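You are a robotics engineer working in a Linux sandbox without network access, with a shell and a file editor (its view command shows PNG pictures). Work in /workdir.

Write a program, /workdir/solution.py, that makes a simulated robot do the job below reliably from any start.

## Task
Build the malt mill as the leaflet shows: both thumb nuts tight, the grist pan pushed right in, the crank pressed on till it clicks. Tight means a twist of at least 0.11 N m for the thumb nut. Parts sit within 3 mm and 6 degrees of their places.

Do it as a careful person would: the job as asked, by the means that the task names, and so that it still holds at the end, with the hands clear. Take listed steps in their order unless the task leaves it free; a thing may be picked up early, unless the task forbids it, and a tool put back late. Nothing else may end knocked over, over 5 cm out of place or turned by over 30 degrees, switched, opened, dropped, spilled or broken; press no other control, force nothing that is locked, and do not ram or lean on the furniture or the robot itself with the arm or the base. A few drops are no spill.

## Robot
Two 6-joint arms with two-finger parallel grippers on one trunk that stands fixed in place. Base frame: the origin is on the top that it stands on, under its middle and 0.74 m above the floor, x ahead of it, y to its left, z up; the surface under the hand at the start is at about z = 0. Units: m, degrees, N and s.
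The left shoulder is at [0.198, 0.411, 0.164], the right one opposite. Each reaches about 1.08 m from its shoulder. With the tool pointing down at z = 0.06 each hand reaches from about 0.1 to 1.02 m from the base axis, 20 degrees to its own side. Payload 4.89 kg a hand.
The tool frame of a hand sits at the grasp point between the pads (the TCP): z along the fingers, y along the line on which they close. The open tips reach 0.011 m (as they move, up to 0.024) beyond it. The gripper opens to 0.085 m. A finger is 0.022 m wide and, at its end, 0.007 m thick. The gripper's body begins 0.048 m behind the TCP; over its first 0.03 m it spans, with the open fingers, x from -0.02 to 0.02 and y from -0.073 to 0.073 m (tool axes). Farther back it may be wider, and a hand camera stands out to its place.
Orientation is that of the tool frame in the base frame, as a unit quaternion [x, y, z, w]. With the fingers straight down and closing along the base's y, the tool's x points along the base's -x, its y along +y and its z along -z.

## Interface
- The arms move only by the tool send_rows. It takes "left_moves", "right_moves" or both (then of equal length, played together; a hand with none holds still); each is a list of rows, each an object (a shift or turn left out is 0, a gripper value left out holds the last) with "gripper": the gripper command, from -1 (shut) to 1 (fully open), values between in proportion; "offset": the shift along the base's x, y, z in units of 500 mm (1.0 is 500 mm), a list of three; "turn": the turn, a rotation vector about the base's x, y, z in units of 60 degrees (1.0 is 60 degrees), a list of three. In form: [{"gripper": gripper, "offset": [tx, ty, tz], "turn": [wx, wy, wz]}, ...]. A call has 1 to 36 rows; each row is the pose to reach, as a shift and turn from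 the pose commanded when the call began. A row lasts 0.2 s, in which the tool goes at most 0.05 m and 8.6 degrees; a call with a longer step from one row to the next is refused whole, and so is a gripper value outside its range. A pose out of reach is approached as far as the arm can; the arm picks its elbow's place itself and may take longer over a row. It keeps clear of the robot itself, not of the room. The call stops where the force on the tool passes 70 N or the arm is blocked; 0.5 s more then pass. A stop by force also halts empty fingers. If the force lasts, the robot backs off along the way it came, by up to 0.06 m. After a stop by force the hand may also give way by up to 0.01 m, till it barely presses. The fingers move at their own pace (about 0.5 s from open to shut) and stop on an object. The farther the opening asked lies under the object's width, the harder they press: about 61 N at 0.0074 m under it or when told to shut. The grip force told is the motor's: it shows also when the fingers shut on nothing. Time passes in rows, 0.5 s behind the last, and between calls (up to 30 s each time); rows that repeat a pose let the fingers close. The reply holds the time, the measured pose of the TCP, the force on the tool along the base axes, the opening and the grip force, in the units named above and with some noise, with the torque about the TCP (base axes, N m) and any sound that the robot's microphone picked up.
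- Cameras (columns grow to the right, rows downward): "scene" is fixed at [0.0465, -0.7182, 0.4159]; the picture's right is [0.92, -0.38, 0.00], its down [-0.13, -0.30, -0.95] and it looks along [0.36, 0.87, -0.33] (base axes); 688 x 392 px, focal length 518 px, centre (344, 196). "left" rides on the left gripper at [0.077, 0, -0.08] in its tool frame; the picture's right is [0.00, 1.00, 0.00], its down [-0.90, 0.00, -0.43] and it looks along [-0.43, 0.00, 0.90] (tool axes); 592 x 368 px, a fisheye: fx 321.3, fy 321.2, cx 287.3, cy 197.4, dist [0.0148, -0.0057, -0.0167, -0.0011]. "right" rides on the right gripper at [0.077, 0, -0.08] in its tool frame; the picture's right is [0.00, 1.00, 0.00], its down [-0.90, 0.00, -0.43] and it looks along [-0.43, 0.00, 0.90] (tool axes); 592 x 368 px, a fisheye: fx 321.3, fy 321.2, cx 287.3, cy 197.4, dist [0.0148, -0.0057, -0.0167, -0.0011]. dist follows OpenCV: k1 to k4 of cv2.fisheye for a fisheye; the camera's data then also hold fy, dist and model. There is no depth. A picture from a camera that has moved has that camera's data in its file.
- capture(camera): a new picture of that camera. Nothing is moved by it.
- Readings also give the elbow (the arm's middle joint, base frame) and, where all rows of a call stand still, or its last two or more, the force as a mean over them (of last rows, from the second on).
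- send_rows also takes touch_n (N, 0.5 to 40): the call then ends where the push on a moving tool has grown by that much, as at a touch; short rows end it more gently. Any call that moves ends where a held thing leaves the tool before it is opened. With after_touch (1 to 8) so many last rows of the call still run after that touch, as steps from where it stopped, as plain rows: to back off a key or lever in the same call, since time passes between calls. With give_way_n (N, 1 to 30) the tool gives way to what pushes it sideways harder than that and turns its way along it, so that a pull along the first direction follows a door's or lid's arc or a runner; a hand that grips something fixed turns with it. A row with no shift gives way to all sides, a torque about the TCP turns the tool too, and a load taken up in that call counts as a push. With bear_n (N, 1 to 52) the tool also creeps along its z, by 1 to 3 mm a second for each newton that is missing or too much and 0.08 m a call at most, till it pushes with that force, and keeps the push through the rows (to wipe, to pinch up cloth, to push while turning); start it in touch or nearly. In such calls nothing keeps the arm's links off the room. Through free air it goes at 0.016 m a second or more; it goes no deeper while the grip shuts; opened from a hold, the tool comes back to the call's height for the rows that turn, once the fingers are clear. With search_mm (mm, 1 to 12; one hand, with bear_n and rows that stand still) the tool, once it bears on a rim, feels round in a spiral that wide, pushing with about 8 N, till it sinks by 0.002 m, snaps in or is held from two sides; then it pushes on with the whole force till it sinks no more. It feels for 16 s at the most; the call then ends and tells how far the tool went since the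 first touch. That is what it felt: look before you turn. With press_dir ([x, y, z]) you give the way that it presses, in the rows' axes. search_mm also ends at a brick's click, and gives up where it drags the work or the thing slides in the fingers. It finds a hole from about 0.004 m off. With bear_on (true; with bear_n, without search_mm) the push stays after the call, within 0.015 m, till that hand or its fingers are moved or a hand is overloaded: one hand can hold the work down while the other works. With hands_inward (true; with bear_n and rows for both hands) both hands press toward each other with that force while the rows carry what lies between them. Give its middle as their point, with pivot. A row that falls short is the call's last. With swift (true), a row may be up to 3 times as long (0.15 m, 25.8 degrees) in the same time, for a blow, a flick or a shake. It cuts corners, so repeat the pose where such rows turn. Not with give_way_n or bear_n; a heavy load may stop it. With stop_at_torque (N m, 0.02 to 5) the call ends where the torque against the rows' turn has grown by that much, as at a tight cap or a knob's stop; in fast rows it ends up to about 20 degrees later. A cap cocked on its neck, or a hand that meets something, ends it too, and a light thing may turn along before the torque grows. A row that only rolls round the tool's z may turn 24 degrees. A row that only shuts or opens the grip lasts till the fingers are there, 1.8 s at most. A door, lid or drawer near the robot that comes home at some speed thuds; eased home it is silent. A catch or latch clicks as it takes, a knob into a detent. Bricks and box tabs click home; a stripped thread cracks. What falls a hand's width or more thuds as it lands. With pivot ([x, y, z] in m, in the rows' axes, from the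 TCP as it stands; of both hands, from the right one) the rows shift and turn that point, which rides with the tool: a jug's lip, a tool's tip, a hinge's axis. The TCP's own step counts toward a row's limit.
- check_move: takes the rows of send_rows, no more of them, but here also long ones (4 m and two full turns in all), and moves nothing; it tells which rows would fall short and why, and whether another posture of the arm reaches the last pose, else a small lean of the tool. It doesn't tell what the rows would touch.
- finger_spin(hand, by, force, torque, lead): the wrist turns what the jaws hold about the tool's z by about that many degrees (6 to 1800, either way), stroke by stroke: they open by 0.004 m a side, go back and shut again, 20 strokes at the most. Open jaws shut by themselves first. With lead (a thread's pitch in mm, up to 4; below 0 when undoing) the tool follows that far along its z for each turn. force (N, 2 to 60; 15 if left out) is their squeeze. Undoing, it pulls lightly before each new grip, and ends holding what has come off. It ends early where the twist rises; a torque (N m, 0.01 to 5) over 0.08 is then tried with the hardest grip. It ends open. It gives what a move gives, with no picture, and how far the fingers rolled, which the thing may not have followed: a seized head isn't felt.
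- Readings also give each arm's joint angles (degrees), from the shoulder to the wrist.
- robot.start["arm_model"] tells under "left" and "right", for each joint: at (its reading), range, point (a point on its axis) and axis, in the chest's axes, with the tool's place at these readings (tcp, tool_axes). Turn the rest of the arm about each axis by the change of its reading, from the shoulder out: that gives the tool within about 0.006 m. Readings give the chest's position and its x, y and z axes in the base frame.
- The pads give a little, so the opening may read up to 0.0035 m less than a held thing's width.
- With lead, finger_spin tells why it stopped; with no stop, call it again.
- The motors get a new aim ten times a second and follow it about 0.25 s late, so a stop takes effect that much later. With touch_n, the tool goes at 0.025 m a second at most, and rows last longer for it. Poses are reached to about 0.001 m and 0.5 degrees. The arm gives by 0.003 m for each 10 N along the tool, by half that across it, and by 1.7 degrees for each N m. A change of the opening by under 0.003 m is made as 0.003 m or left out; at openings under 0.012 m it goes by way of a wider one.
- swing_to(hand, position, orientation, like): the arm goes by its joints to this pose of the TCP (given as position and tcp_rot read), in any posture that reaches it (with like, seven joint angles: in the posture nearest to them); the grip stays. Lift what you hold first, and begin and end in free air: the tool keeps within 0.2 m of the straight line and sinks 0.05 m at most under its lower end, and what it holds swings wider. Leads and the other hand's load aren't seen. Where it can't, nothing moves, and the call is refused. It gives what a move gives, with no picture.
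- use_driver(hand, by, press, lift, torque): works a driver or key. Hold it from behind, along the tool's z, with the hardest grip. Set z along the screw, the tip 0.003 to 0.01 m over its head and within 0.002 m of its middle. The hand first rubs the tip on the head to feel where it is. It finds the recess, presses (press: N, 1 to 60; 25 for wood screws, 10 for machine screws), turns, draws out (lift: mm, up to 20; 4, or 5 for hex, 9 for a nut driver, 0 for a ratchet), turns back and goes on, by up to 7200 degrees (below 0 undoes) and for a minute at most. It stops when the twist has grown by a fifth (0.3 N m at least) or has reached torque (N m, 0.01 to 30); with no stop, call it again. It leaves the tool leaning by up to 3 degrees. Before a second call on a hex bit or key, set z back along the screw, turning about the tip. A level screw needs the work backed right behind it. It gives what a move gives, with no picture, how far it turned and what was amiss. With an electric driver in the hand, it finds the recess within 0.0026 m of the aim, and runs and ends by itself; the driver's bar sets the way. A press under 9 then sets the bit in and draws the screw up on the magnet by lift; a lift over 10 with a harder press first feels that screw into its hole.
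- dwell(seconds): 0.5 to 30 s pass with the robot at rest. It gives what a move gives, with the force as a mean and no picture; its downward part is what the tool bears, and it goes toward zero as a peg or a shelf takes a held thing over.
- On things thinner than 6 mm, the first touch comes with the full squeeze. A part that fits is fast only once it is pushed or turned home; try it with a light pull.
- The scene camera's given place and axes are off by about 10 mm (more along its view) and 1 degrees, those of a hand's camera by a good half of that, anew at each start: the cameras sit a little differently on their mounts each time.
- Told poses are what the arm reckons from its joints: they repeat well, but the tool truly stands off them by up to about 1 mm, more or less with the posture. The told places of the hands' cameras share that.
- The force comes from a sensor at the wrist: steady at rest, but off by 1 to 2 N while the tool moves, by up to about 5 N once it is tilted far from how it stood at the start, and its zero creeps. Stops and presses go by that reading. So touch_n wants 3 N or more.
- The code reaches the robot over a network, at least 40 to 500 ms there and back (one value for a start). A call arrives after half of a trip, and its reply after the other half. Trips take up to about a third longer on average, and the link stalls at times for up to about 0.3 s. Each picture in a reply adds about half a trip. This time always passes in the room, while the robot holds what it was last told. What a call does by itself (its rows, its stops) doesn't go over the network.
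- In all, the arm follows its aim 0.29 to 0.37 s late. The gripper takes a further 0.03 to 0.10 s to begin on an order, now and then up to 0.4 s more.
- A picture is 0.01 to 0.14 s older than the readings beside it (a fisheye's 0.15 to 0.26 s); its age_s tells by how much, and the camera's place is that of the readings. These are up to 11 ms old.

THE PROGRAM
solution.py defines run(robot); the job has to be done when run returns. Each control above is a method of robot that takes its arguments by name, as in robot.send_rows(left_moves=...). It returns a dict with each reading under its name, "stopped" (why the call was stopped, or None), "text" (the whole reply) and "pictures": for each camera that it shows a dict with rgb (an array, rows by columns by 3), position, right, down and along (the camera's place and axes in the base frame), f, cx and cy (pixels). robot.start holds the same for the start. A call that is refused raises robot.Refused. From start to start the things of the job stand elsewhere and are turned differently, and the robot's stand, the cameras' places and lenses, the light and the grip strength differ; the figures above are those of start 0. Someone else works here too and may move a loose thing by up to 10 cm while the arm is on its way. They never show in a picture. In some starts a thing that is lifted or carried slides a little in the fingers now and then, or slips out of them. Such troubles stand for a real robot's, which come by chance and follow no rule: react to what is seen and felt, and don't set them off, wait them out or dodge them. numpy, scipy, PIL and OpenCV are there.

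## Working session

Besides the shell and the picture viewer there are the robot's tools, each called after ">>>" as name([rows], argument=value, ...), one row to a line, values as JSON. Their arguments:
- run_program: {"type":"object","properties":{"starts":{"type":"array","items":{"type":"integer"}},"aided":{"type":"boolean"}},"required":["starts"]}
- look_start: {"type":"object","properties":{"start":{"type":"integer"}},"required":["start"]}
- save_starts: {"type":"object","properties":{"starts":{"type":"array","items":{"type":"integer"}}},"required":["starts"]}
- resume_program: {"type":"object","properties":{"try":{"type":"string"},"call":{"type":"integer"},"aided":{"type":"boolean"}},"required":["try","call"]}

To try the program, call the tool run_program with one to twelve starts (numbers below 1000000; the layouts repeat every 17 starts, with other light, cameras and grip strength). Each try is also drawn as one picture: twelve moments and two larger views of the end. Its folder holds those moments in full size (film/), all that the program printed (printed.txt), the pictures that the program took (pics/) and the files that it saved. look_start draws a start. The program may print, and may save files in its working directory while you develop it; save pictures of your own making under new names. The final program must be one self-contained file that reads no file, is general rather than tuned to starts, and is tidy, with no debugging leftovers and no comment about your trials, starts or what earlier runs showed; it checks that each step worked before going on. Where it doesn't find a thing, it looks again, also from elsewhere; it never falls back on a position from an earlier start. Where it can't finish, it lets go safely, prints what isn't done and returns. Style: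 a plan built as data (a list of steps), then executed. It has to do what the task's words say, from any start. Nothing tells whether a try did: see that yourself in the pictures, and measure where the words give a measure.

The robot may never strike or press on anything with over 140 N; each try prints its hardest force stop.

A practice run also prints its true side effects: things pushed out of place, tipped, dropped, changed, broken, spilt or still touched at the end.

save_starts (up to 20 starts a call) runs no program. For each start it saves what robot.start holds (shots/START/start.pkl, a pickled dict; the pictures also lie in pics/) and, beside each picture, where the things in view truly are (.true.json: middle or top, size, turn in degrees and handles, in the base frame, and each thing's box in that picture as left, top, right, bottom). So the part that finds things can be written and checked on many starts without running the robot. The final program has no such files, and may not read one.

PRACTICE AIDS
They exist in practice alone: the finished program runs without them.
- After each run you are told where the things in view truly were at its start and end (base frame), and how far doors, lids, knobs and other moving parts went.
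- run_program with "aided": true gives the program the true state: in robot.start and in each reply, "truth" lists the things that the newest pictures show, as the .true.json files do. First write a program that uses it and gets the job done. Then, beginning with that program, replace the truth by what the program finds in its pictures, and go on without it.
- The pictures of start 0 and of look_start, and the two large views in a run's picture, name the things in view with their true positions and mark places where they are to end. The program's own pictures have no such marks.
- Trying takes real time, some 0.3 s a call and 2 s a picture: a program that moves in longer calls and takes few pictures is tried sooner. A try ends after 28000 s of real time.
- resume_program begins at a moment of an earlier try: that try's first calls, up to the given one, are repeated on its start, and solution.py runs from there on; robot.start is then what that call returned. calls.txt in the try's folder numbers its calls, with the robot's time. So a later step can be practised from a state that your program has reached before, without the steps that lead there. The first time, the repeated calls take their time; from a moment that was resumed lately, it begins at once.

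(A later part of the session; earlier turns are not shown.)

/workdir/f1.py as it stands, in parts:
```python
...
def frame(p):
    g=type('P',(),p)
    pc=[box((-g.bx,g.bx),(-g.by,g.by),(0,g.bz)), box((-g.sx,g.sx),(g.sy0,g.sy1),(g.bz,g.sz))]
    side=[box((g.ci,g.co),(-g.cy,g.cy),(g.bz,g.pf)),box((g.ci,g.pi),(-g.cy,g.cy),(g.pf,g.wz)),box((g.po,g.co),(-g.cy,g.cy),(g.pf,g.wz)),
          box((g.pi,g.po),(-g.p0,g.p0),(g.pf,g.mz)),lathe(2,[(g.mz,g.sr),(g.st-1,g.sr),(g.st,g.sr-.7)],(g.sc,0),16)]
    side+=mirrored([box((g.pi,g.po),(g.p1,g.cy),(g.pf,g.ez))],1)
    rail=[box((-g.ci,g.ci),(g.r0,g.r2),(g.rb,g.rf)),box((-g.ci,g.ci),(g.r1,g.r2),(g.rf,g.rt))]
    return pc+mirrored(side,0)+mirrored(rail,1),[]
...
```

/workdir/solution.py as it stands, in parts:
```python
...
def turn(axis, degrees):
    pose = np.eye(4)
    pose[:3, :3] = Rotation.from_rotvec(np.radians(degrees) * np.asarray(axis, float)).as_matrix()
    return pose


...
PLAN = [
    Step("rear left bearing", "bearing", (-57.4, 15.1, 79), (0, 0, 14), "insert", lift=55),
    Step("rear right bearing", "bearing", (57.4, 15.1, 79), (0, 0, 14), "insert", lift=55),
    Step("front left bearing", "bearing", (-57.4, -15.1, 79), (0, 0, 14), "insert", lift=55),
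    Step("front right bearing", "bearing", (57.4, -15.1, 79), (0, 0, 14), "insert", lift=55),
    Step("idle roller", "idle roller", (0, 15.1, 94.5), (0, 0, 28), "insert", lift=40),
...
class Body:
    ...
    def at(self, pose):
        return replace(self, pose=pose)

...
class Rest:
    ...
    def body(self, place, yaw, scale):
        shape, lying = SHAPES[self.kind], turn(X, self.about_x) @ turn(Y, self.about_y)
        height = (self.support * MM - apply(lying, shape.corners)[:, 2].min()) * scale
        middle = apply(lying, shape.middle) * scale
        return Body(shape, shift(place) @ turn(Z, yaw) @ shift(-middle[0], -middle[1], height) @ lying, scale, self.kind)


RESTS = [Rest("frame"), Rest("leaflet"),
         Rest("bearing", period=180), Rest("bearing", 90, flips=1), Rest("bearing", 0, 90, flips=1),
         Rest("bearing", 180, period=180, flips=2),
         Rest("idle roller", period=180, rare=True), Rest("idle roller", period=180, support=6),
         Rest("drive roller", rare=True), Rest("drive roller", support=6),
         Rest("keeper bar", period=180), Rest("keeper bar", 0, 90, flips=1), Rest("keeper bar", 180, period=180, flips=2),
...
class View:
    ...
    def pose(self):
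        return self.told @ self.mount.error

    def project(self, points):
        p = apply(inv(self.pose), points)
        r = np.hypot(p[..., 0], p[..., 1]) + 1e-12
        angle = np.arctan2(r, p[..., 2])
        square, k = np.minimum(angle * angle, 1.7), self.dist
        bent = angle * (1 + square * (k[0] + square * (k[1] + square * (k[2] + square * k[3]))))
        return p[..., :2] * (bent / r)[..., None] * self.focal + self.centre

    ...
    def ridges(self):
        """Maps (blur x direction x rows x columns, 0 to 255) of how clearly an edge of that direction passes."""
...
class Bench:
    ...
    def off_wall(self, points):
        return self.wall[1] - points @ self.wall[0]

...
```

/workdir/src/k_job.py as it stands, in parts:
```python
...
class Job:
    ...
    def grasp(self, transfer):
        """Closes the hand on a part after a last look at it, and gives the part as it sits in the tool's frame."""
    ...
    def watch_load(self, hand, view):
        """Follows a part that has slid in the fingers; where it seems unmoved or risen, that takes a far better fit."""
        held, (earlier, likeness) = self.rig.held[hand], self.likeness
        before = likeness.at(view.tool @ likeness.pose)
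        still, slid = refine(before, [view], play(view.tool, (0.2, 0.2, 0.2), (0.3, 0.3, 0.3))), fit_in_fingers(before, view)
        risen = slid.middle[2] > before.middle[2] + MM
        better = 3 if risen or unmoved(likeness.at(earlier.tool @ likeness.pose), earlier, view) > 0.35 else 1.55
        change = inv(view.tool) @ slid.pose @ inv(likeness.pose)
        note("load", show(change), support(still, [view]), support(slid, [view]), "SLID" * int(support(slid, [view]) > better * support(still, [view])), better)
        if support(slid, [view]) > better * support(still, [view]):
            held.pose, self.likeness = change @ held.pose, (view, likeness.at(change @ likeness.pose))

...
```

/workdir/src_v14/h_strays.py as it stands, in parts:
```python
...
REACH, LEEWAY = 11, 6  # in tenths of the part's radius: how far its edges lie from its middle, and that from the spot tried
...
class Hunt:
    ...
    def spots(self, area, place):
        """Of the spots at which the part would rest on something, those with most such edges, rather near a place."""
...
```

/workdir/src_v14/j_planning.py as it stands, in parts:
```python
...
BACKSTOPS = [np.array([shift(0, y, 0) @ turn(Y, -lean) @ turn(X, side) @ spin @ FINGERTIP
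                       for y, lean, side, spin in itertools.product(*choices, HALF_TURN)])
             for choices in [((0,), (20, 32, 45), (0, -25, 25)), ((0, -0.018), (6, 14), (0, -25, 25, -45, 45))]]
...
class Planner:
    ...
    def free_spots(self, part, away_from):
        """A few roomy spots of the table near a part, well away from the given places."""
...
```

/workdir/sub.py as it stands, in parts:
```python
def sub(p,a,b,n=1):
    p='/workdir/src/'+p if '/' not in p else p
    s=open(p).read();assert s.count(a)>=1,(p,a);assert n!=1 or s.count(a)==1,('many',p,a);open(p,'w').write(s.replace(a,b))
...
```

```bash
cd /workdir && sed -n 332,620p src/k_job.py; cat src/a1_head.py src/a2_plan.py
```

```text
                rig.grip(hand, rig.gap(hand) + 0.009)
                return
            rig.line(hand, shift(0, 0, 0.01) @ started)
            rig.line(hand, shift(0, 0, 0.01) @ started @ turn(Z, -90))
        raise Setback("the nut doesn't take the thread")

    def tighten(self, step):
        """Spins the slack nut down till it is snug, and twists it tight."""
        rig, bench, (hand, around, turns) = self.rig, self.bench, self.slack
        if apart(rig.tool(hand), bench.frame.pose @ around)[0] > 0.01:
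            self.come_down(hand, bench.frame.pose @ around @ BACK_OFF, 0.036)
            self.lookout.track_frame([rig.capture(hand)])
            around = around @ shift(0, 0, 0.002)
        rig.line(hand, bench.frame.pose @ around, step=0.005)
        rig.line(hand, bench.frame.pose @ around)
        spin = partial(rig.call, "finger_spin", hand=hand, by=360, force=15, torque=NUT_SNUG, lead=NUT_PITCH)
        tight = any(spin()["stopped"] and self.twist(hand) for _ in range(turns))
        self.slack = None
        if not tight:
            raise Lost("the nut doesn't come tight", step.kind, bench.placed(bench.mounted.pop(step.name)).middle)
        rig.line(hand, rig.tool(hand) @ RETREAT, step=0.008)

    def twist(self, hand):
        """Turns a nut on in small steps, by 45 degrees at the most; tells whether the twist has come to a tight one."""
        rig, twists = self.rig, [0.0, 0.0]
        idle = np.mean([rig.call("dwell", seconds=0.5)[f"{hand}_ft_torque"][2] for _ in range(4)])
        rig.grip(hand, 0)
        while len(twists) < 17 and np.mean(twists[-3:]) < NUT_TIGHT:
            twists.append(rig.send(hand, [rig.tool(hand) @ turn(Z, 3)] * 2)[f"{hand}_ft_torque"][2] - idle)
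        note("twists", idle, twists[2:], rig.heard)
        rig.grip(hand, rig.gap(hand) + 0.009)
        return np.mean(twists[-3:]) >= NUT_TIGHT

    def press(self, step, hand, home):
        """Presses the crank on till it clicks, while the other hand backs the frame."""
        rig, helper = self.rig, other(hand)
        inward, goal = -unit(self.planner.entry(step)), home()
        cost, backstop = self.planner.backstop(hand, goal)
        if not np.isfinite(cost):
            raise Setback("the other hand can't back the frame")
        rig.reach(helper, backstop, 0.0)
        try:
            rig.feel(helper, shift(-0.026 * inward) @ backstop, 4)
            rig.heard = ""
            goal, idle = self.lead_in(step, hand, home, 8 * MM, 8)
            for force in (8, 14, 20, 27, 35, 43, 52):
                if "snap" not in rig.heard and "click" not in rig.heard:
                    rig.press(hand, inward, force)
            note("pressed", force, self.short_of(hand, goal, inward) * 1e3, rig.heard)
            rig.ease(hand, idle)
            if "snap" not in rig.heard and "click" not in rig.heard:
                rig.line(hand, shift(self.planner.entry(step) - 0.006 * inward) @ goal, step=0.005)
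                raise Setback("the crank didn't click")
        finally:
            rig.line(helper, backstop)
        self.release(step, hand)
        self.let_go(hand, 0.02)
        rig.call("dwell", seconds=4)

    def slide(self, step, hand, home):
        """Slides the pan in just above the frame's base, as far as it goes, and sets it down."""
        rig, goal, entry = self.rig, home(), self.planner.entry(step)
        inward, raised = self.bench.frame.pose[:3, 1], shift(0, 0, entry[2])
        rig.line(hand, shift(entry) @ goal)
        idle = rig.force(hand)
        for force in (4, 8):
            rig.feel(hand, shift(0.007 * step.final * inward) @ raised @ goal, force)
            short = self.short_of(hand, goal, inward)
            if short < SEATED:
                break
        if short > 2 * SEATED and step.lift:
            rig.line(hand, shift(entry) @ goal, step=0.008)
            raise Setback("the pan doesn't go in")
        rig.ease(hand, idle)
        rig.feel(hand, shift(0, 0, -2 * entry[2]) @ rig.tool(hand), 3)
        rig.ease(hand, idle)
        if short > 2 * SEATED:
            raise Setback("the pan doesn't go right in")
        if step.final:
            self.nestle(hand, idle)
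        self.release(step, hand)
        self.let_go(hand)

    def nestle(self, hand, idle):
        """Presses the pan against its stop, too lightly to shift the frame."""
        inward = self.bench.frame.pose[:3, 1]
        self.rig.press(hand, inward, float(np.clip(5 - idle @ inward, 3, 8)))

    def push_home(self, transfer):
        """Pushes the pan on with the shut fingers, till it meets its stop."""
        rig, hand, tool = self.rig, transfer.hand, transfer.grasp.tool
        self.come_down(hand, transfer.source @ tool, 0.0)
        idle = rig.force(hand)
        rig.feel(hand, transfer.target @ shift(0.02 * Y) @ tool, 6)
        self.nestle(hand, idle)
        self.bench.loose.remove(transfer.part)
        self.release(transfer.step, hand)
        rig.line(hand, transfer.source @ tool)

    def check(self, step):
        """Looks whether the part sits in its place, from more sides if that is in doubt. One that doesn't is left
        to be taken again, unless it was felt to come fast."""
        bench, lookout, seated = self.bench, self.lookout, self.bench.mounted[step.name]
        views = [self.rig.capture(min(HANDS, key=lambda hand: apart(self.rig.tool(hand), bench.placed(seated).pose)[0]))]
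        for more in ((), (0.2, 0.2)):
            views += lookout.look_round(bench.placed(seated).middle, more, 35, subjects=[bench.frame])
            lookout.track_frame(views)
            seen, share = lookout.seated(bench.placed(seated), views)
            astray = np.linalg.norm(seen.middle - bench.placed(seated).middle) > step.tolerance * MM
            if share > least_support(step.kind) and not astray and len(views) >= step.views:
                break
        note("checked", "ASTRAY" * int(astray), "WEAK" * int(share < least_support(step.kind)))
        missing = share < 0.6 * least_support(step.kind)
        if step.fast or step.final and not (astray or missing):
            return
        del bench.mounted[step.name]
        if missing:
            raise Lost(f"the {step.kind} isn't in its place", step.kind, seen.middle)
        bench.loose.append(seen)
        if step.final:
            raise Setback(f"the {step.kind} sits off its place")


def run(robot):
    job = Job(robot)
    tasks = [("finding the parts", job.survey), ("making room round the frame", job.place_frame)]
    tasks += [(step.name, partial(job.advance, step)) for step in PLAN]
    undone = list(itertools.dropwhile(lambda task: job.persist(*task), tasks))
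    if not job.persist("standing clear", job.stand_clear):
        job.persist("letting go", job.let_all_go)
        undone.append(("standing clear", None))
    print("Not done: " + ", ".join(name for name, _ in undone) if undone else "The malt mill is built.")
"""Builds the malt mill as its leaflet shows.

The parts are found by fitting edge models to the pictures of the hand cameras, which calibrate
themselves on the mill frame. Every part is looked at before it is taken, measured in the fingers,
put in by feel and looked at again in its place. Lengths are in metres, those of the part models
in millimetres, angles in degrees; a pose is a 4 x 4 matrix in the base frame.
"""
import itertools
from contextlib import suppress
from dataclasses import dataclass, field, replace
from functools import cache, cached_property, partial

import cv2
import numpy as np
from scipy.sparse.csgraph import dijkstra
from scipy.spatial import ConvexHull
from scipy.spatial.distance import cdist
from scipy.spatial.transform import Rotation

MM = 1e-3
HANDS = ("left", "right")
X, Y, Z = np.eye(3)


class Setback(Exception):
    """Something didn't go as planned; the step looks again and tries anew. A grave one uses up more tries."""
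    gravity = 0


class NoWay(Setback):
    """No free way was found for an arm; it hasn't moved."""


class Stuck(Setback):
    """An arm didn't get through and has gone a few steps back."""


class Slip(Setback):
    """A part has left the fingers."""


class Doubt(Setback):
    """A part doesn't seem to lie as it did."""

    def __init__(self, part):
        super().__init__(f"the {part.kind} seems to have been moved")
        self.part = part


class Lost(Setback):
    """A thing of some kind isn't at the place where it should be."""

    def __init__(self, message, kind, place):
        super().__init__(message)
        self.kind, self.place = kind, place


class Missing(Lost):
    """A search all over the table hasn't brought a thing to light."""
    gravity = 7


# ---------------------------------------------------------------- poses

def unit(v):
    v = np.asarray(v, float)
    return v / (np.linalg.norm(v, axis=-1, keepdims=True) + 1e-12)


def shift(*xyz):
    pose = np.eye(4)
    pose[:3, 3] = xyz[0] if len(xyz) == 1 else xyz
    return pose


def turn(axis, degrees):
    pose = np.eye(4)
    pose[:3, :3] = Rotation.from_rotvec(np.radians(degrees) * np.asarray(axis, float)).as_matrix()
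    return pose


def inv(pose):
    back = np.eye(4)
    back[:3, :3] = pose[:3, :3].T
    back[:3, 3] = -pose[:3, 3] @ pose[:3, :3]
    return back


def apply(pose, points):
    return np.asarray(points, float) @ pose[:3, :3].T + pose[:3, 3]


def nudge(pose, twist):
    """The pose shifted by twist[:3] and turned about its own origin by twist[3:6] (radians)."""
    moved = pose.copy()
    moved[:3, :3] = Rotation.from_rotvec(twist[3:6]).as_matrix() @ pose[:3, :3]
    moved[:3, 3] += twist[:3]
    return moved


def between(a, b):
    """The twist that nudges pose a into pose b."""
    return np.r_[b[:3, 3] - a[:3, 3], Rotation.from_matrix(b[:3, :3] @ a[:3, :3].T).as_rotvec()]


def apart(a, b):
    twist = between(a, b)
    return np.linalg.norm(twist[:3]), np.degrees(np.linalg.norm(twist[3:]))


def straight(a, b, step=0.008, degrees=4.0):
    """Poses on the straight way from a to b, without a."""
    distance, angle = apart(a, b)
    count = int(max(distance / step, angle / degrees)) + 1
    twist = between(a, b)
    return np.array([nudge(a, twist * (k + 1) / count) for k in range(count)])


def by_way_of(stops, step=0.008, degrees=4.0):
    """Poses on the straight ways from stop to stop, without the first stop."""
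    return np.vstack([straight(a, b, step, degrees) for a, b in zip(stops, stops[1:])])


def tilt(poses):
    """How far tool poses lean from pointing straight down."""
    return np.degrees(np.arccos(np.clip(-poses[..., 2, 2], -1, 1)))


def heading(v):
    return np.degrees(np.arctan2(v[1], v[0]))


def wrap(degrees):
    return (degrees + 180) % 360 - 180


DOWN = turn(Y, 180)
COMPASS = np.array([turn(Z, angle)[:3, 0] for angle in range(0, 360, 30)])


# ---------------------------------------------------------------- the plan

@dataclass(frozen=True, eq=False)
class Step:
    """One step of the leaflet, in the mill frame's axes (x to the crank's side, y to the back) and in millimetres.

    The part comes down by the lift to its entry, which is counted from its seat, and the action, a method of
    the job, puts it home. It may go in with any of the turns; a part with a drop is let go that much too high.
    A step that isn't final leaves the part loose for the next one. In the end, at least so many views have to
    show the part within the tolerance of its seat."""
    name: str
    kind: str
    seat: tuple
    entry: tuple
    action: str
    turns: tuple = ()
    lift: float = 30
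    drop: float = 0
    final: bool = True
    views: int = 1
    tolerance: float = 2.5

    @property
    def fast(self):
        return self.action in ("screw", "press")


PLAN = [
    Step("rear left bearing", "bearing", (-57.4, 15.1, 79), (0, 0, 14), "insert", lift=55),
    Step("rear right bearing", "bearing", (57.4, 15.1, 79), (0, 0, 14), "insert", lift=55),
    Step("front left bearing", "bearing", (-57.4, -15.1, 79), (0, 0, 14), "insert", lift=55),
    Step("front right bearing", "bearing", (57.4, -15.1, 79), (0, 0, 14), "insert", lift=55),
    Step("idle roller", "idle roller", (0, 15.1, 94.5), (0, 0, 28), "insert", lift=40),
    Step("drive roller", "drive roller", (0, -15.1, 94.5), (0, 0, 30), "insert", (turn(X, 31),), drop=8),
    Step("left keeper bar", "keeper bar", (-57.4, 0, 101.2), (0, 0, 21), "insert"),
    Step("right keeper bar", "keeper bar", (57.4, 0, 101.2), (0, 0, 21), "insert"),
    Step("left thumb nut", "thumb nut", (-57.4, 0, 121.4), (0, 0, 11), "screw"),
    Step("right thumb nut", "thumb nut", (57.4, 0, 121.4), (0, 0, 11), "screw"),
    Step("crank", "crank", (78.5, -15.1, 94.5), (19, 0, 0), "press",
         tuple(turn(X, angle) for angle in (70, 90, 110, -70, -90, -110))),
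    Step("hopper", "hopper", (0, 0, 82.3), (0, 0, 30), "insert", lift=45),
    Step("grist pan into the frame's mouth", "pan", (0, -57, 17.5), (0, -53, 3), "slide", final=False),
    Step("grist pan right in", "pan", (0, 0, 17.5), (0, -56, 3), "slide", lift=0, views=3, tolerance=2),
]
```

```bash
cd /workdir && sed -i 's/> 0.35 else 1.55/> 0.35 else 1.5/' src/k_job.py && ./build.sh --final && wc solution.py && grep -n "note\b\|checkpoint\|show(\|truth\|open(\|pickle\|imwrite\|print(" solution.py; python3 - <<'EOF'
import ast,re,collections
src=open('/workdir/solution.py').read()
t=ast.parse(src)
words=collections.Counter(re.findall(r'[A-Za-z_][A-Za-z_0-9]*',src))
defs=set()
for n in ast.walk(t):
    if isinstance(n,(ast.FunctionDef,ast.ClassDef)): defs.add(n.name)
    if isinstance(n,ast.Name) and isinstance(n.ctx,ast.Store): defs.add(n.id)
    if isinstance(n,ast.Attribute) and isinstance(n.ctx,ast.Store): defs.add(n.attr)
    if isinstance(n,ast.alias): defs.add(n.asname or n.name)
print('once:',[d for d in defs if words[d]<2])
# locals stored but never loaded, args never used
for f in ast.walk(t):
    if isinstance(f,ast.FunctionDef):
        st={n.id for n in ast.walk(f) if isinstance(n,ast.Name) and isinstance(n.ctx,ast.Store)}|{a.arg for a in f.args.args}
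        ld={n.id for n in ast.walk(f) if isinstance(n,ast.Name) and isinstance(n.ctx,ast.Load)}
        u=st-ld-{'_','self'}
        if u: print(f.name,u)
print(max(map(len,src.splitlines())), sum(len(l)>130 for l in src.splitlines()))
EOF
python3 -m pyflakes solution.py 2>&1 | head; grep -n "#" solution.py | grep -v "# ---" | cut -c1-190
```

```text
  2833  17526 148676 solution.py
1261:        outlines = [footprint(body) for body in self.bench.things() + self.feet if body.radius > 0.06]
1446:def footprint(body):
1453:    small, large = sorted((footprint(a), footprint(b)), key=cv2.contourArea)
1461:    outline = ((footprint(body) * MM - GRID[0, 0]) / CELL)[..., ::-1].round().astype(np.int32)
2346:        outlines = [footprint(body) for body in bench.loose + bench.fixtures] + feet
2349:            outline = footprint(replace(frame, pose=pose, scale=1.15 * frame.scale))
2409:                print(f"{name}: {trouble}")
2833:    print("Not done: " + ", ".join(name for name, _ in undone) if undone else "The malt mill is built.")
once: []
search_seat {'views'}
151 15
python3.13: No module named pyflakes
817:FOOT, SHOULDER, UPPER, ELBOW, WRIST = 5, 9, 18, 21, 31  # where these links end among an arm's spheres
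846:# The spheres that the robot allows for its hand, whatever the opening, when it keeps clear of itself.
1024:HEADROOM = 0.115  # over the tallest loose part, wherever that may have been moved
1192:        times = np.select([radii < 0.009, index < SHOULDER], [fine, 3], 1)  # the shoulder only turns on the spot
1606:REACH, LEEWAY = 11, 6  # in tenths of the part's radius: how far its edges lie from its middle, and that from the spot tried
2009:ELBOW_ROOM = 0.018  # any nearer to itself, the robot may decline to go
2395:        self.likeness = None  # a view of the held part, and the part in the tool frame as it best fitted that
2396:        self.slack = None  # of a nut that isn't tight yet: the hand, its pose there in the mill's frame, and the most turns to go
```

```bash
cd /workdir && grep -n "search_seat" -B2 -A12 src/*.py | cut -c1-170 | head -70; awk 'length>130{print FILENAME":"FNR": "$0}' src/*.py | grep -v "note(" 
```

```text
src/i_looking.py-189-                          lambda: self.sweep(OUTER_SPOTS, 0.3, 25)):
src/i_looking.py-190-                views += looks()
src/i_looking.py:191:                for search_in in (self.take_sure_stock, partial(self.search_seat, kind), partial(self.hunt, kind, place)):
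src/i_looking.py-192-                    search_in(views)
src/i_looking.py-193-                    if kind not in self.missing():
src/i_looking.py-194-                        return
src/i_looking.py-195-        finally:
src/i_looking.py-196-            bench.unseen = 0.0
src/i_looking.py-197-
src/i_looking.py:198:    def search_seat(self, kind, views):
src/i_looking.py-199-        """Looks whether a part of that kind lies loose in or on an empty seat for one."""
src/i_looking.py-200-        bench = self.bench
src/i_looking.py-201-        parts = [bench.placed(at_seat(step, bench.frame.scale)) for step in PLAN if step.kind == kind and step.name not in bench.mounted]
src/i_looking.py-202-        close = self.look_round(parts[0].middle, (0.2, 0.2), 35, subjects=[bench.frame])
src/i_looking.py-203-        views += close
src/i_looking.py-204-        seen, share = max((self.seated(part, close) for part in parts), key=lambda found: found[1])
src/i_looking.py-205-        if share > 1.4 * self.enough_support(seen):
src/i_looking.py-206-            bench.loose.append(seen)
src/i_looking.py-207-
src/i_looking.py-208-    def hunt(self, kind, place, views):
src/i_looking.py-209-        """Looks for a part that leans or lies on something, and makes sure of it from close by."""
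src/i_looking.py-210-        bench = self.bench
src/h_strays.py:21:     return body.at(min((body.pose @ turn(axis, angle) for angle in range(0, 360, 2)), key=lambda pose: abs(pose[2, 1]) - pose[2, 2]))
src/h_strays.py:48:         spots = np.vstack([np.insert(ground, 2, chart.table + z, 1) for z in np.arange(0.4 * radius, 0.13 + radius, stride * CELL)])
src/h_strays.py:58:             (u0, v0), (u1, v1) = (np.clip(view.project(spots[shown]).T + side * size, 0, np.c_[sums.shape[::-1]].T - 1).astype(int)
src/h_strays.py:80:         maps = np.array([cv2.warpAffine(cv2.GaussianBlur(cv2.dilate(ridges * self.unexplained[view], np.ones((int(cell) | 1,) * 2)), (0, 0), cell / 2),
src/h_strays.py:81:                                         to_picture, (2 * (REACH + LEEWAY) + 1,) * 2, flags=cv2.WARP_INVERSE_MAP) for ridges in view.ridges[1]])
src/i_looking.py:112:             bench.fixtures.append(Body(CRADLE, shift(middle - rollers[0].pose[:3, 3]) @ rollers[0].pose, bench.frame.scale, "cradle"))
src/i_looking.py:201:         parts = [bench.placed(at_seat(step, bench.frame.scale)) for step in PLAN if step.kind == kind and step.name not in bench.mounted]
src/j_planning.py:168:             return Transfer(HANDS[h], grasps[g], part, sources[take[h, g].argmin()], targets[put[h, g].argmin()], total[h, g], step)
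src/j_planning.py:203:                 better = [pose for other_rest in rests if other_rest.flips < rest.flips for pose in alike(other_rest.body(spot, 0, part.scale))]
src/j_planning.py:240:             return np.r_[[body.clearance(points, np.zeros(len(points))).min() for body in things], self.bench.off_wall(points).min() / 2]
src/j_planning.py:281:         poses = np.array([pose for spot in self.free_spots(part, ()) for rest in RESTS if rest.kind == part.kind and not rest.support
src/j_planning.py:333:             planner = Planner(self.rig, replace(self.bench, frame=frame, mounted=mounted, loose=[], fixtures=fixtures), BACKSTOPS[:1])
src/j_planning.py:344:         feet = [cv2.convexHull((circle(2, 0, 80)[:, :2] + arm.base[:2] / MM).astype(np.float32)) for arm in self.rig.arms.values()]
src/j_planning.py:358:                     found.append((np.hypot(x, y) + 0.0012 * abs(yaw) + 0.06 * hit.sum(), pose, list(itertools.compress(bench.loose, hit))))
src/k_job.py:129:             self.planner.failed.append((hand, (transfer.target if self.rig.held[hand] else transfer.source) @ transfer.grasp.tool))
```

```bash
cd /workdir && cp solution.py /tmp/before.py && cat > e_.py <<'EOF'
from sub import sub, cut
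sub('h_strays.py','''    return body.at(min((body.pose @ turn(axis, angle) for angle in range(0, 360, 2)), key=lambda pose: abs(pose[2, 1]) - pose[2, 2]))''',
'''    return body.at(min((body.pose @ turn(axis, angle) for angle in range(0, 360, 2)),
                       key=lambda pose: abs(pose[2, 1]) - pose[2, 2]))''')
sub('h_strays.py','''chart.table + z, 1) for z in np.arange(0.4''','''chart.table + z, 1)
                           for z in np.arange(0.4''')
sub('i_looking.py','''@ rollers[0].pose, bench.frame.scale, "cradle"))''','''@ rollers[0].pose,
                                       bench.frame.scale, "cradle"))''')
sub('i_looking.py','''for step in PLAN if step.kind == kind and step.name not in bench.mounted]
        close''','''for step in PLAN
                 if step.kind == kind and step.name not in bench.mounted]
        close''')
sub('j_planning.py','''targets[put[h, g].argmin()], total[h, g], step)''','''targets[put[h, g].argmin()],
                            total[h, g], step)''')
sub('j_planning.py','''if other_rest.flips < rest.flips for pose in''','''if other_rest.flips < rest.flips
                          for pose in''')
sub('j_planning.py','''for body in things], self.bench.off_wall(points).min() / 2]''','''for body in things],
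                         self.bench.off_wall(points).min() / 2]''')
sub('j_planning.py','''loose=[], fixtures=fixtures), BACKSTOPS[:1])''','''loose=[], fixtures=fixtures),
                              BACKSTOPS[:1])''')
sub('j_planning.py','''.astype(np.float32)) for arm in self.rig.arms.values()]''','''.astype(np.float32))
                for arm in self.rig.arms.values()]''')
sub('j_planning.py','''+ 0.06 * hit.sum(), pose, list(''','''+ 0.06 * hit.sum(), pose,
                                  list(''')
sub('k_job.py','''            self.planner.failed.append((hand, (transfer.target if self.rig.held[hand] else transfer.source) @ transfer.grasp.tool))''',
'''            where = transfer.target if self.rig.held[hand] else transfer.source
            self.planner.failed.append((hand, where @ transfer.grasp.tool))''')
EOF
python3 e_.py; sed -n 55,64p src/h_strays.py; sed -n 78,86p src/h_strays.py; grep -n "poses = np.array(\[pose for spot in self.free_spots(part, ())" -A2 src/j_planning.py
```

```text
            sums = cv2.integral(view.ridges[1].max(0) * unexplained)
            shown = view.shows(spots)
            for body in chart.known:
                shown[shown] = ~body.hides(spots[shown], view.eye, 0)
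            size = 0.7 * radius * view.focal[0] / np.linalg.norm(spots[shown] - view.eye, axis=1)
            (u0, v0), (u1, v1) = (np.clip(view.project(spots[shown]).T + side * size, 0, np.c_[sums.shape[::-1]].T - 1).astype(int)
                                  for side in (-1, 1))
            edges[shown] += np.sqrt(abs(sums[v1, u1] - sums[v0, u1] - sums[v1, u0] + sums[v0, u0]) / size)
            seen[shown] += 1
        scores = edges / (seen + 1) * (1 + 0.4 * np.exp(-((spots - place)[:, :2] ** 2).sum(1) / 0.15 ** 2))
        along = view.project(points + 1e-4 * shape.along[index] @ ATTITUDES.transpose(0, 2, 1)) - pixels
        direction = (np.arctan2(-along[..., 0], along[..., 1]) * DIRECTIONS / np.pi).round().astype(int) % DIRECTIONS
        u, v = np.moveaxis(((pixels - middle) / cell).round().clip(-REACH, REACH).astype(int) + REACH, -1, 0)
        to_picture = np.c_[cell * np.eye(2), middle - (REACH + LEEWAY) * cell]
        maps = np.array([cv2.warpAffine(cv2.GaussianBlur(cv2.dilate(ridges * self.unexplained[view], np.ones((int(cell) | 1,) * 2)), (0, 0), cell / 2),
                                        to_picture, (2 * (REACH + LEEWAY) + 1,) * 2, flags=cv2.WARP_INVERSE_MAP) for ridges in view.ridges[1]])
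        du, dv = ((view.project(spot + moves) - middle) / cell).round().clip(-LEEWAY, LEEWAY).astype(int).T + LEEWAY
        windows = np.lib.stride_tricks.sliding_window_view(maps - 0.7 * maps.mean(0), (2 * LEEWAY + 1,) * 2, (1, 2)).copy()
        return sum(windows[point] for point in zip(direction.T, v.T, u.T))[:, dv, du]
284:        poses = np.array([pose for spot in self.free_spots(part, ()) for rest in RESTS if rest.kind == part.kind and not rest.support
285-                          for yaw in range(0, 360, 45) for pose in alike(rest.body(spot, yaw, part.scale))]).reshape(-1, 4, 4)
286-        tools = poses @ inv(held.pose)
```

```bash
cd /workdir && cat > e_.py <<'EOF'
from sub import sub, cut
sub('h_strays.py','''            (u0, v0), (u1, v1) = (np.clip(view.project(spots[shown]).T + side * size, 0, np.c_[sums.shape[::-1]].T - 1).astype(int)
                                  for side in (-1, 1))
''','''            pixels, last = view.project(spots[shown]).T, np.c_[sums.shape[::-1]].T - 1
            (u0, v0), (u1, v1) = (np.clip(pixels + side * size, 0, last).astype(int) for side in (-1, 1))
''')
sub('h_strays.py','''        maps = np.array([cv2.warpAffine(cv2.GaussianBlur(cv2.dilate(ridges * self.unexplained[view], np.ones((int(cell) | 1,) * 2)), (0, 0), cell / 2),
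                                        to_picture, (2 * (REACH + LEEWAY) + 1,) * 2, flags=cv2.WARP_INVERSE_MAP) for ridges in view.ridges[1]])
''','''        widened = [cv2.dilate(ridges * self.unexplained[view], np.ones((int(cell) | 1,) * 2)) for ridges in view.ridges[1]]
        maps = np.array([cv2.warpAffine(cv2.GaussianBlur(ridges, (0, 0), cell / 2), to_picture, (2 * (REACH + LEEWAY) + 1,) * 2,
                                        flags=cv2.WARP_INVERSE_MAP) for ridges in widened])
''')
sub('j_planning.py','''self.free_spots(part, ()) for rest in RESTS if rest.kind''','''self.free_spots(part, ())
                          for rest in RESTS if rest.kind''')
EOF
python3 e_.py; ./build.sh --final; python3 - <<'EOF'
import ast,difflib
a=ast.unparse(ast.parse(open('/tmp/before.py').read())).splitlines();b=ast.unparse(ast.parse(open('/workdir/solution.py').read())).splitlines()
for l in difflib.unified_diff(a,b,n=0,lineterm=''): print(l[:260])
print(max(map(len,open('/workdir/solution.py').read().splitlines())))
EOF
sed -n 44,66p src/h_strays.py; diff /tmp/before.py solution.py | grep '^>' 
```

```text
--- 
+++ 
@@ -1406 +1406,2 @@
-            (u0, v0), (u1, v1) = (np.clip(view.project(spots[shown]).T + side * size, 0, np.c_[sums.shape[::-1]].T - 1).astype(int) for side in (-1, 1))
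+            pixels, last = (view.project(spots[shown]).T, np.c_[sums.shape[::-1]].T - 1)
+            (u0, v0), (u1, v1) = (np.clip(pixels + side * size, 0, last).astype(int) for side in (-1, 1))
@@ -1426 +1427,2 @@
-        maps = np.array([cv2.warpAffine(cv2.GaussianBlur(cv2.dilate(ridges * self.unexplained[view], np.ones((int(cell) | 1,) * 2)), (0, 0), cell / 2), to_picture, (2 * (REACH + LEEWAY) + 1,) * 2, flags=cv2.WARP_INVERSE_MAP) for ridges in view.ridges[1]])
+        widened = [cv2.dilate(ridges * self.unexplained[view], np.ones((int(cell) | 1,) * 2)) for ridges in view.ridges[1]]
+        maps = np.array([cv2.warpAffine(cv2.GaussianBlur(ridges, (0, 0), cell / 2), to_picture, (2 * (REACH + LEEWAY) + 1,) * 2, flags=cv2.WARP_INVERSE_MAP) for ridges in widened])
@@ -2201 +2203,2 @@
-            self.planner.failed.append((hand, (transfer.target if self.rig.held[hand] else transfer.source) @ transfer.grasp.tool))
+            where = transfer.target if self.rig.held[hand] else transfer.source
+            self.planner.failed.append((hand, where @ transfer.grasp.tool))
130
    def spots(self, area, place):
        """Of the spots at which the part would rest on something, those with most such edges, rather near a place."""
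        chart, radius = self.chart, self.part.radius
        stride = round(4 * self.tenth / CELL)
        ground = GRID[::stride, ::stride][area[::stride, ::stride]]
        spots = np.vstack([np.insert(ground, 2, chart.table + z, 1)
                           for z in np.arange(0.4 * radius, 0.13 + radius, stride * CELL)])
        gaps = np.min([body.clearance(spots, np.full(len(spots), 0.8 * radius)) for body in chart.known], 0)
        spots = spots[(gaps > -0.7 * radius) & ((gaps < 0) | (spots[:, 2] < chart.table + 0.9 * radius))]
        edges, seen = np.zeros((2, len(spots)))
        for view, unexplained in self.unexplained.items():
            sums = cv2.integral(view.ridges[1].max(0) * unexplained)
            shown = view.shows(spots)
            for body in chart.known:
                shown[shown] = ~body.hides(spots[shown], view.eye, 0)
            size = 0.7 * radius * view.focal[0] / np.linalg.norm(spots[shown] - view.eye, axis=1)
            pixels, last = view.project(spots[shown]).T, np.c_[sums.shape[::-1]].T - 1
            (u0, v0), (u1, v1) = (np.clip(pixels + side * size, 0, last).astype(int) for side in (-1, 1))
            edges[shown] += np.sqrt(abs(sums[v1, u1] - sums[v0, u1] - sums[v1, u0] + sums[v0, u0]) / size)
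            seen[shown] += 1
        scores = edges / (seen + 1) * (1 + 0.4 * np.exp(-((spots - place)[:, :2] ** 2).sum(1) / 0.15 ** 2))
        for _ in range(4 if radius > 0.05 else 10):
            spot = spots[scores.argmax()]
>     return body.at(min((body.pose @ turn(axis, angle) for angle in range(0, 360, 2)),
>                        key=lambda pose: abs(pose[2, 1]) - pose[2, 2]))
>         spots = np.vstack([np.insert(ground, 2, chart.table + z, 1)
>                            for z in np.arange(0.4 * radius, 0.13 + radius, stride * CELL)])
>             pixels, last = view.project(spots[shown]).T, np.c_[sums.shape[::-1]].T - 1
>             (u0, v0), (u1, v1) = (np.clip(pixels + side * size, 0, last).astype(int) for side in (-1, 1))
>         widened = [cv2.dilate(ridges * self.unexplained[view], np.ones((int(cell) | 1,) * 2)) for ridges in view.ridges[1]]
>         maps = np.array([cv2.warpAffine(cv2.GaussianBlur(ridges, (0, 0), cell / 2), to_picture, (2 * (REACH + LEEWAY) + 1,) * 2,
>                                         flags=cv2.WARP_INVERSE_MAP) for ridges in widened])
>             bench.fixtures.append(Body(CRADLE, shift(middle - rollers[0].pose[:3, 3]) @ rollers[0].pose,
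>                                        bench.frame.scale, "cradle"))
>         parts = [bench.placed(at_seat(step, bench.frame.scale)) for step in PLAN
>                  if step.kind == kind and step.name not in bench.mounted]
>             return Transfer(HANDS[h], grasps[g], part, sources[take[h, g].argmin()], targets[put[h, g].argmin()],
>                             total[h, g], step)
>                 better = [pose for other_rest in rests if other_rest.flips < rest.flips
>                           for pose in alike(other_rest.body(spot, 0, part.scale))]
>             return np.r_[[body.clearance(points, np.zeros(len(points))).min() for body in things],
>                          self.bench.off_wall(points).min() / 2]
>         poses = np.array([pose for spot in self.free_spots(part, ())
>                           for rest in RESTS if rest.kind == part.kind and not rest.support
>             planner = Planner(self.rig, replace(self.bench, frame=frame, mounted=mounted, loose=[], fixtures=fixtures),
>                               BACKSTOPS[:1])
>         feet = [cv2.convexHull((circle(2, 0, 80)[:, :2] + arm.base[:2] / MM).astype(np.float32))
>                 for arm in self.rig.arms.values()]
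>                     found.append((np.hypot(x, y) + 0.0012 * abs(yaw) + 0.06 * hit.sum(), pose,
>                                   list(itertools.compress(bench.loose, hit))))
>             where = transfer.target if self.rig.held[hand] else transfer.source
>             self.planner.failed.append((hand, where @ transfer.grasp.tool))
```

```bash
cd /workdir && python3 - <<'EOF'
import symtable,builtins
src=open('solution.py').read()
top=symtable.symtable(src,'s','exec')
G={s.get_name() for s in top.get_symbols() if s.is_assigned() or s.is_imported() or s.is_namespace()}
def walk(t):
    for s in t.get_symbols():
        if s.is_global() and s.is_referenced() and s.get_name() not in G and not hasattr(builtins,s.get_name()): print('undefined',t.get_name(),s.get_name())
    for c in t.get_children(): walk(c)
walk(top)
import time;t=time.time();exec(compile(src,'s','exec'),{'__name__':'builtins'});print('import ok',time.time()-t)
EOF
rm -rf src_v15; cp -r src src_v15; cp solution.py final_v15.py; cat ends.py
```

```text
import ok 0.6626458168029785
# ends.py < text : lines "start F x y z yaw; kind x y z yaw; ..." (mm) -> offsets from the seats in the frame's axes
import sys,numpy as np
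SEATS={'b':[(sx*57.4,sy*15.1,95.7) for sx in(1,-1) for sy in(1,-1)],'i':[(0,15.1,94.5)],'d':[(13,-15.1,94.5)],
'k':[(57.4,0,111.4),(-57.4,0,111.4)],'n':[(57.4,0,129.6),(-57.4,0,129.6)],'c':[(114.8,-15.1,61.6)],'h':[(0,0,133.2)],'p':[(0,-10.2,38.2)]}
for line in sys.stdin:
    if not line.strip(): continue
    items=[i.split() for i in line.split(';')];name=items[0][0];F=np.array(items[0][1:],float)
    a=np.radians(F[3]);R=np.array([[np.cos(a),-np.sin(a),0],[np.sin(a),np.cos(a),0],[0,0,1]])
    P=[(i[0],(np.array(i[1:4],float)-F[:3])@R,float(i[4]) if len(i)>4 else None) for i in items[1:]]
    def offs(s): return [min(((p-(np.array(S)-[0,0,64.2])*s) for S in SEATS[k]),key=np.linalg.norm) for k,p,y in P]
    s=min(np.arange(.94,1.06,.002),key=lambda s:sum((o**2).sum() for o in offs(s)))
    print(name,f'scale {s:.3f}',*[f"{k}:{np.linalg.norm(o):.1f}"+(f"/{(y-F[3]+45)%90-45:.0f}" if y is not None else '') for (k,p,y),o in zip(P,offs(s))])
```

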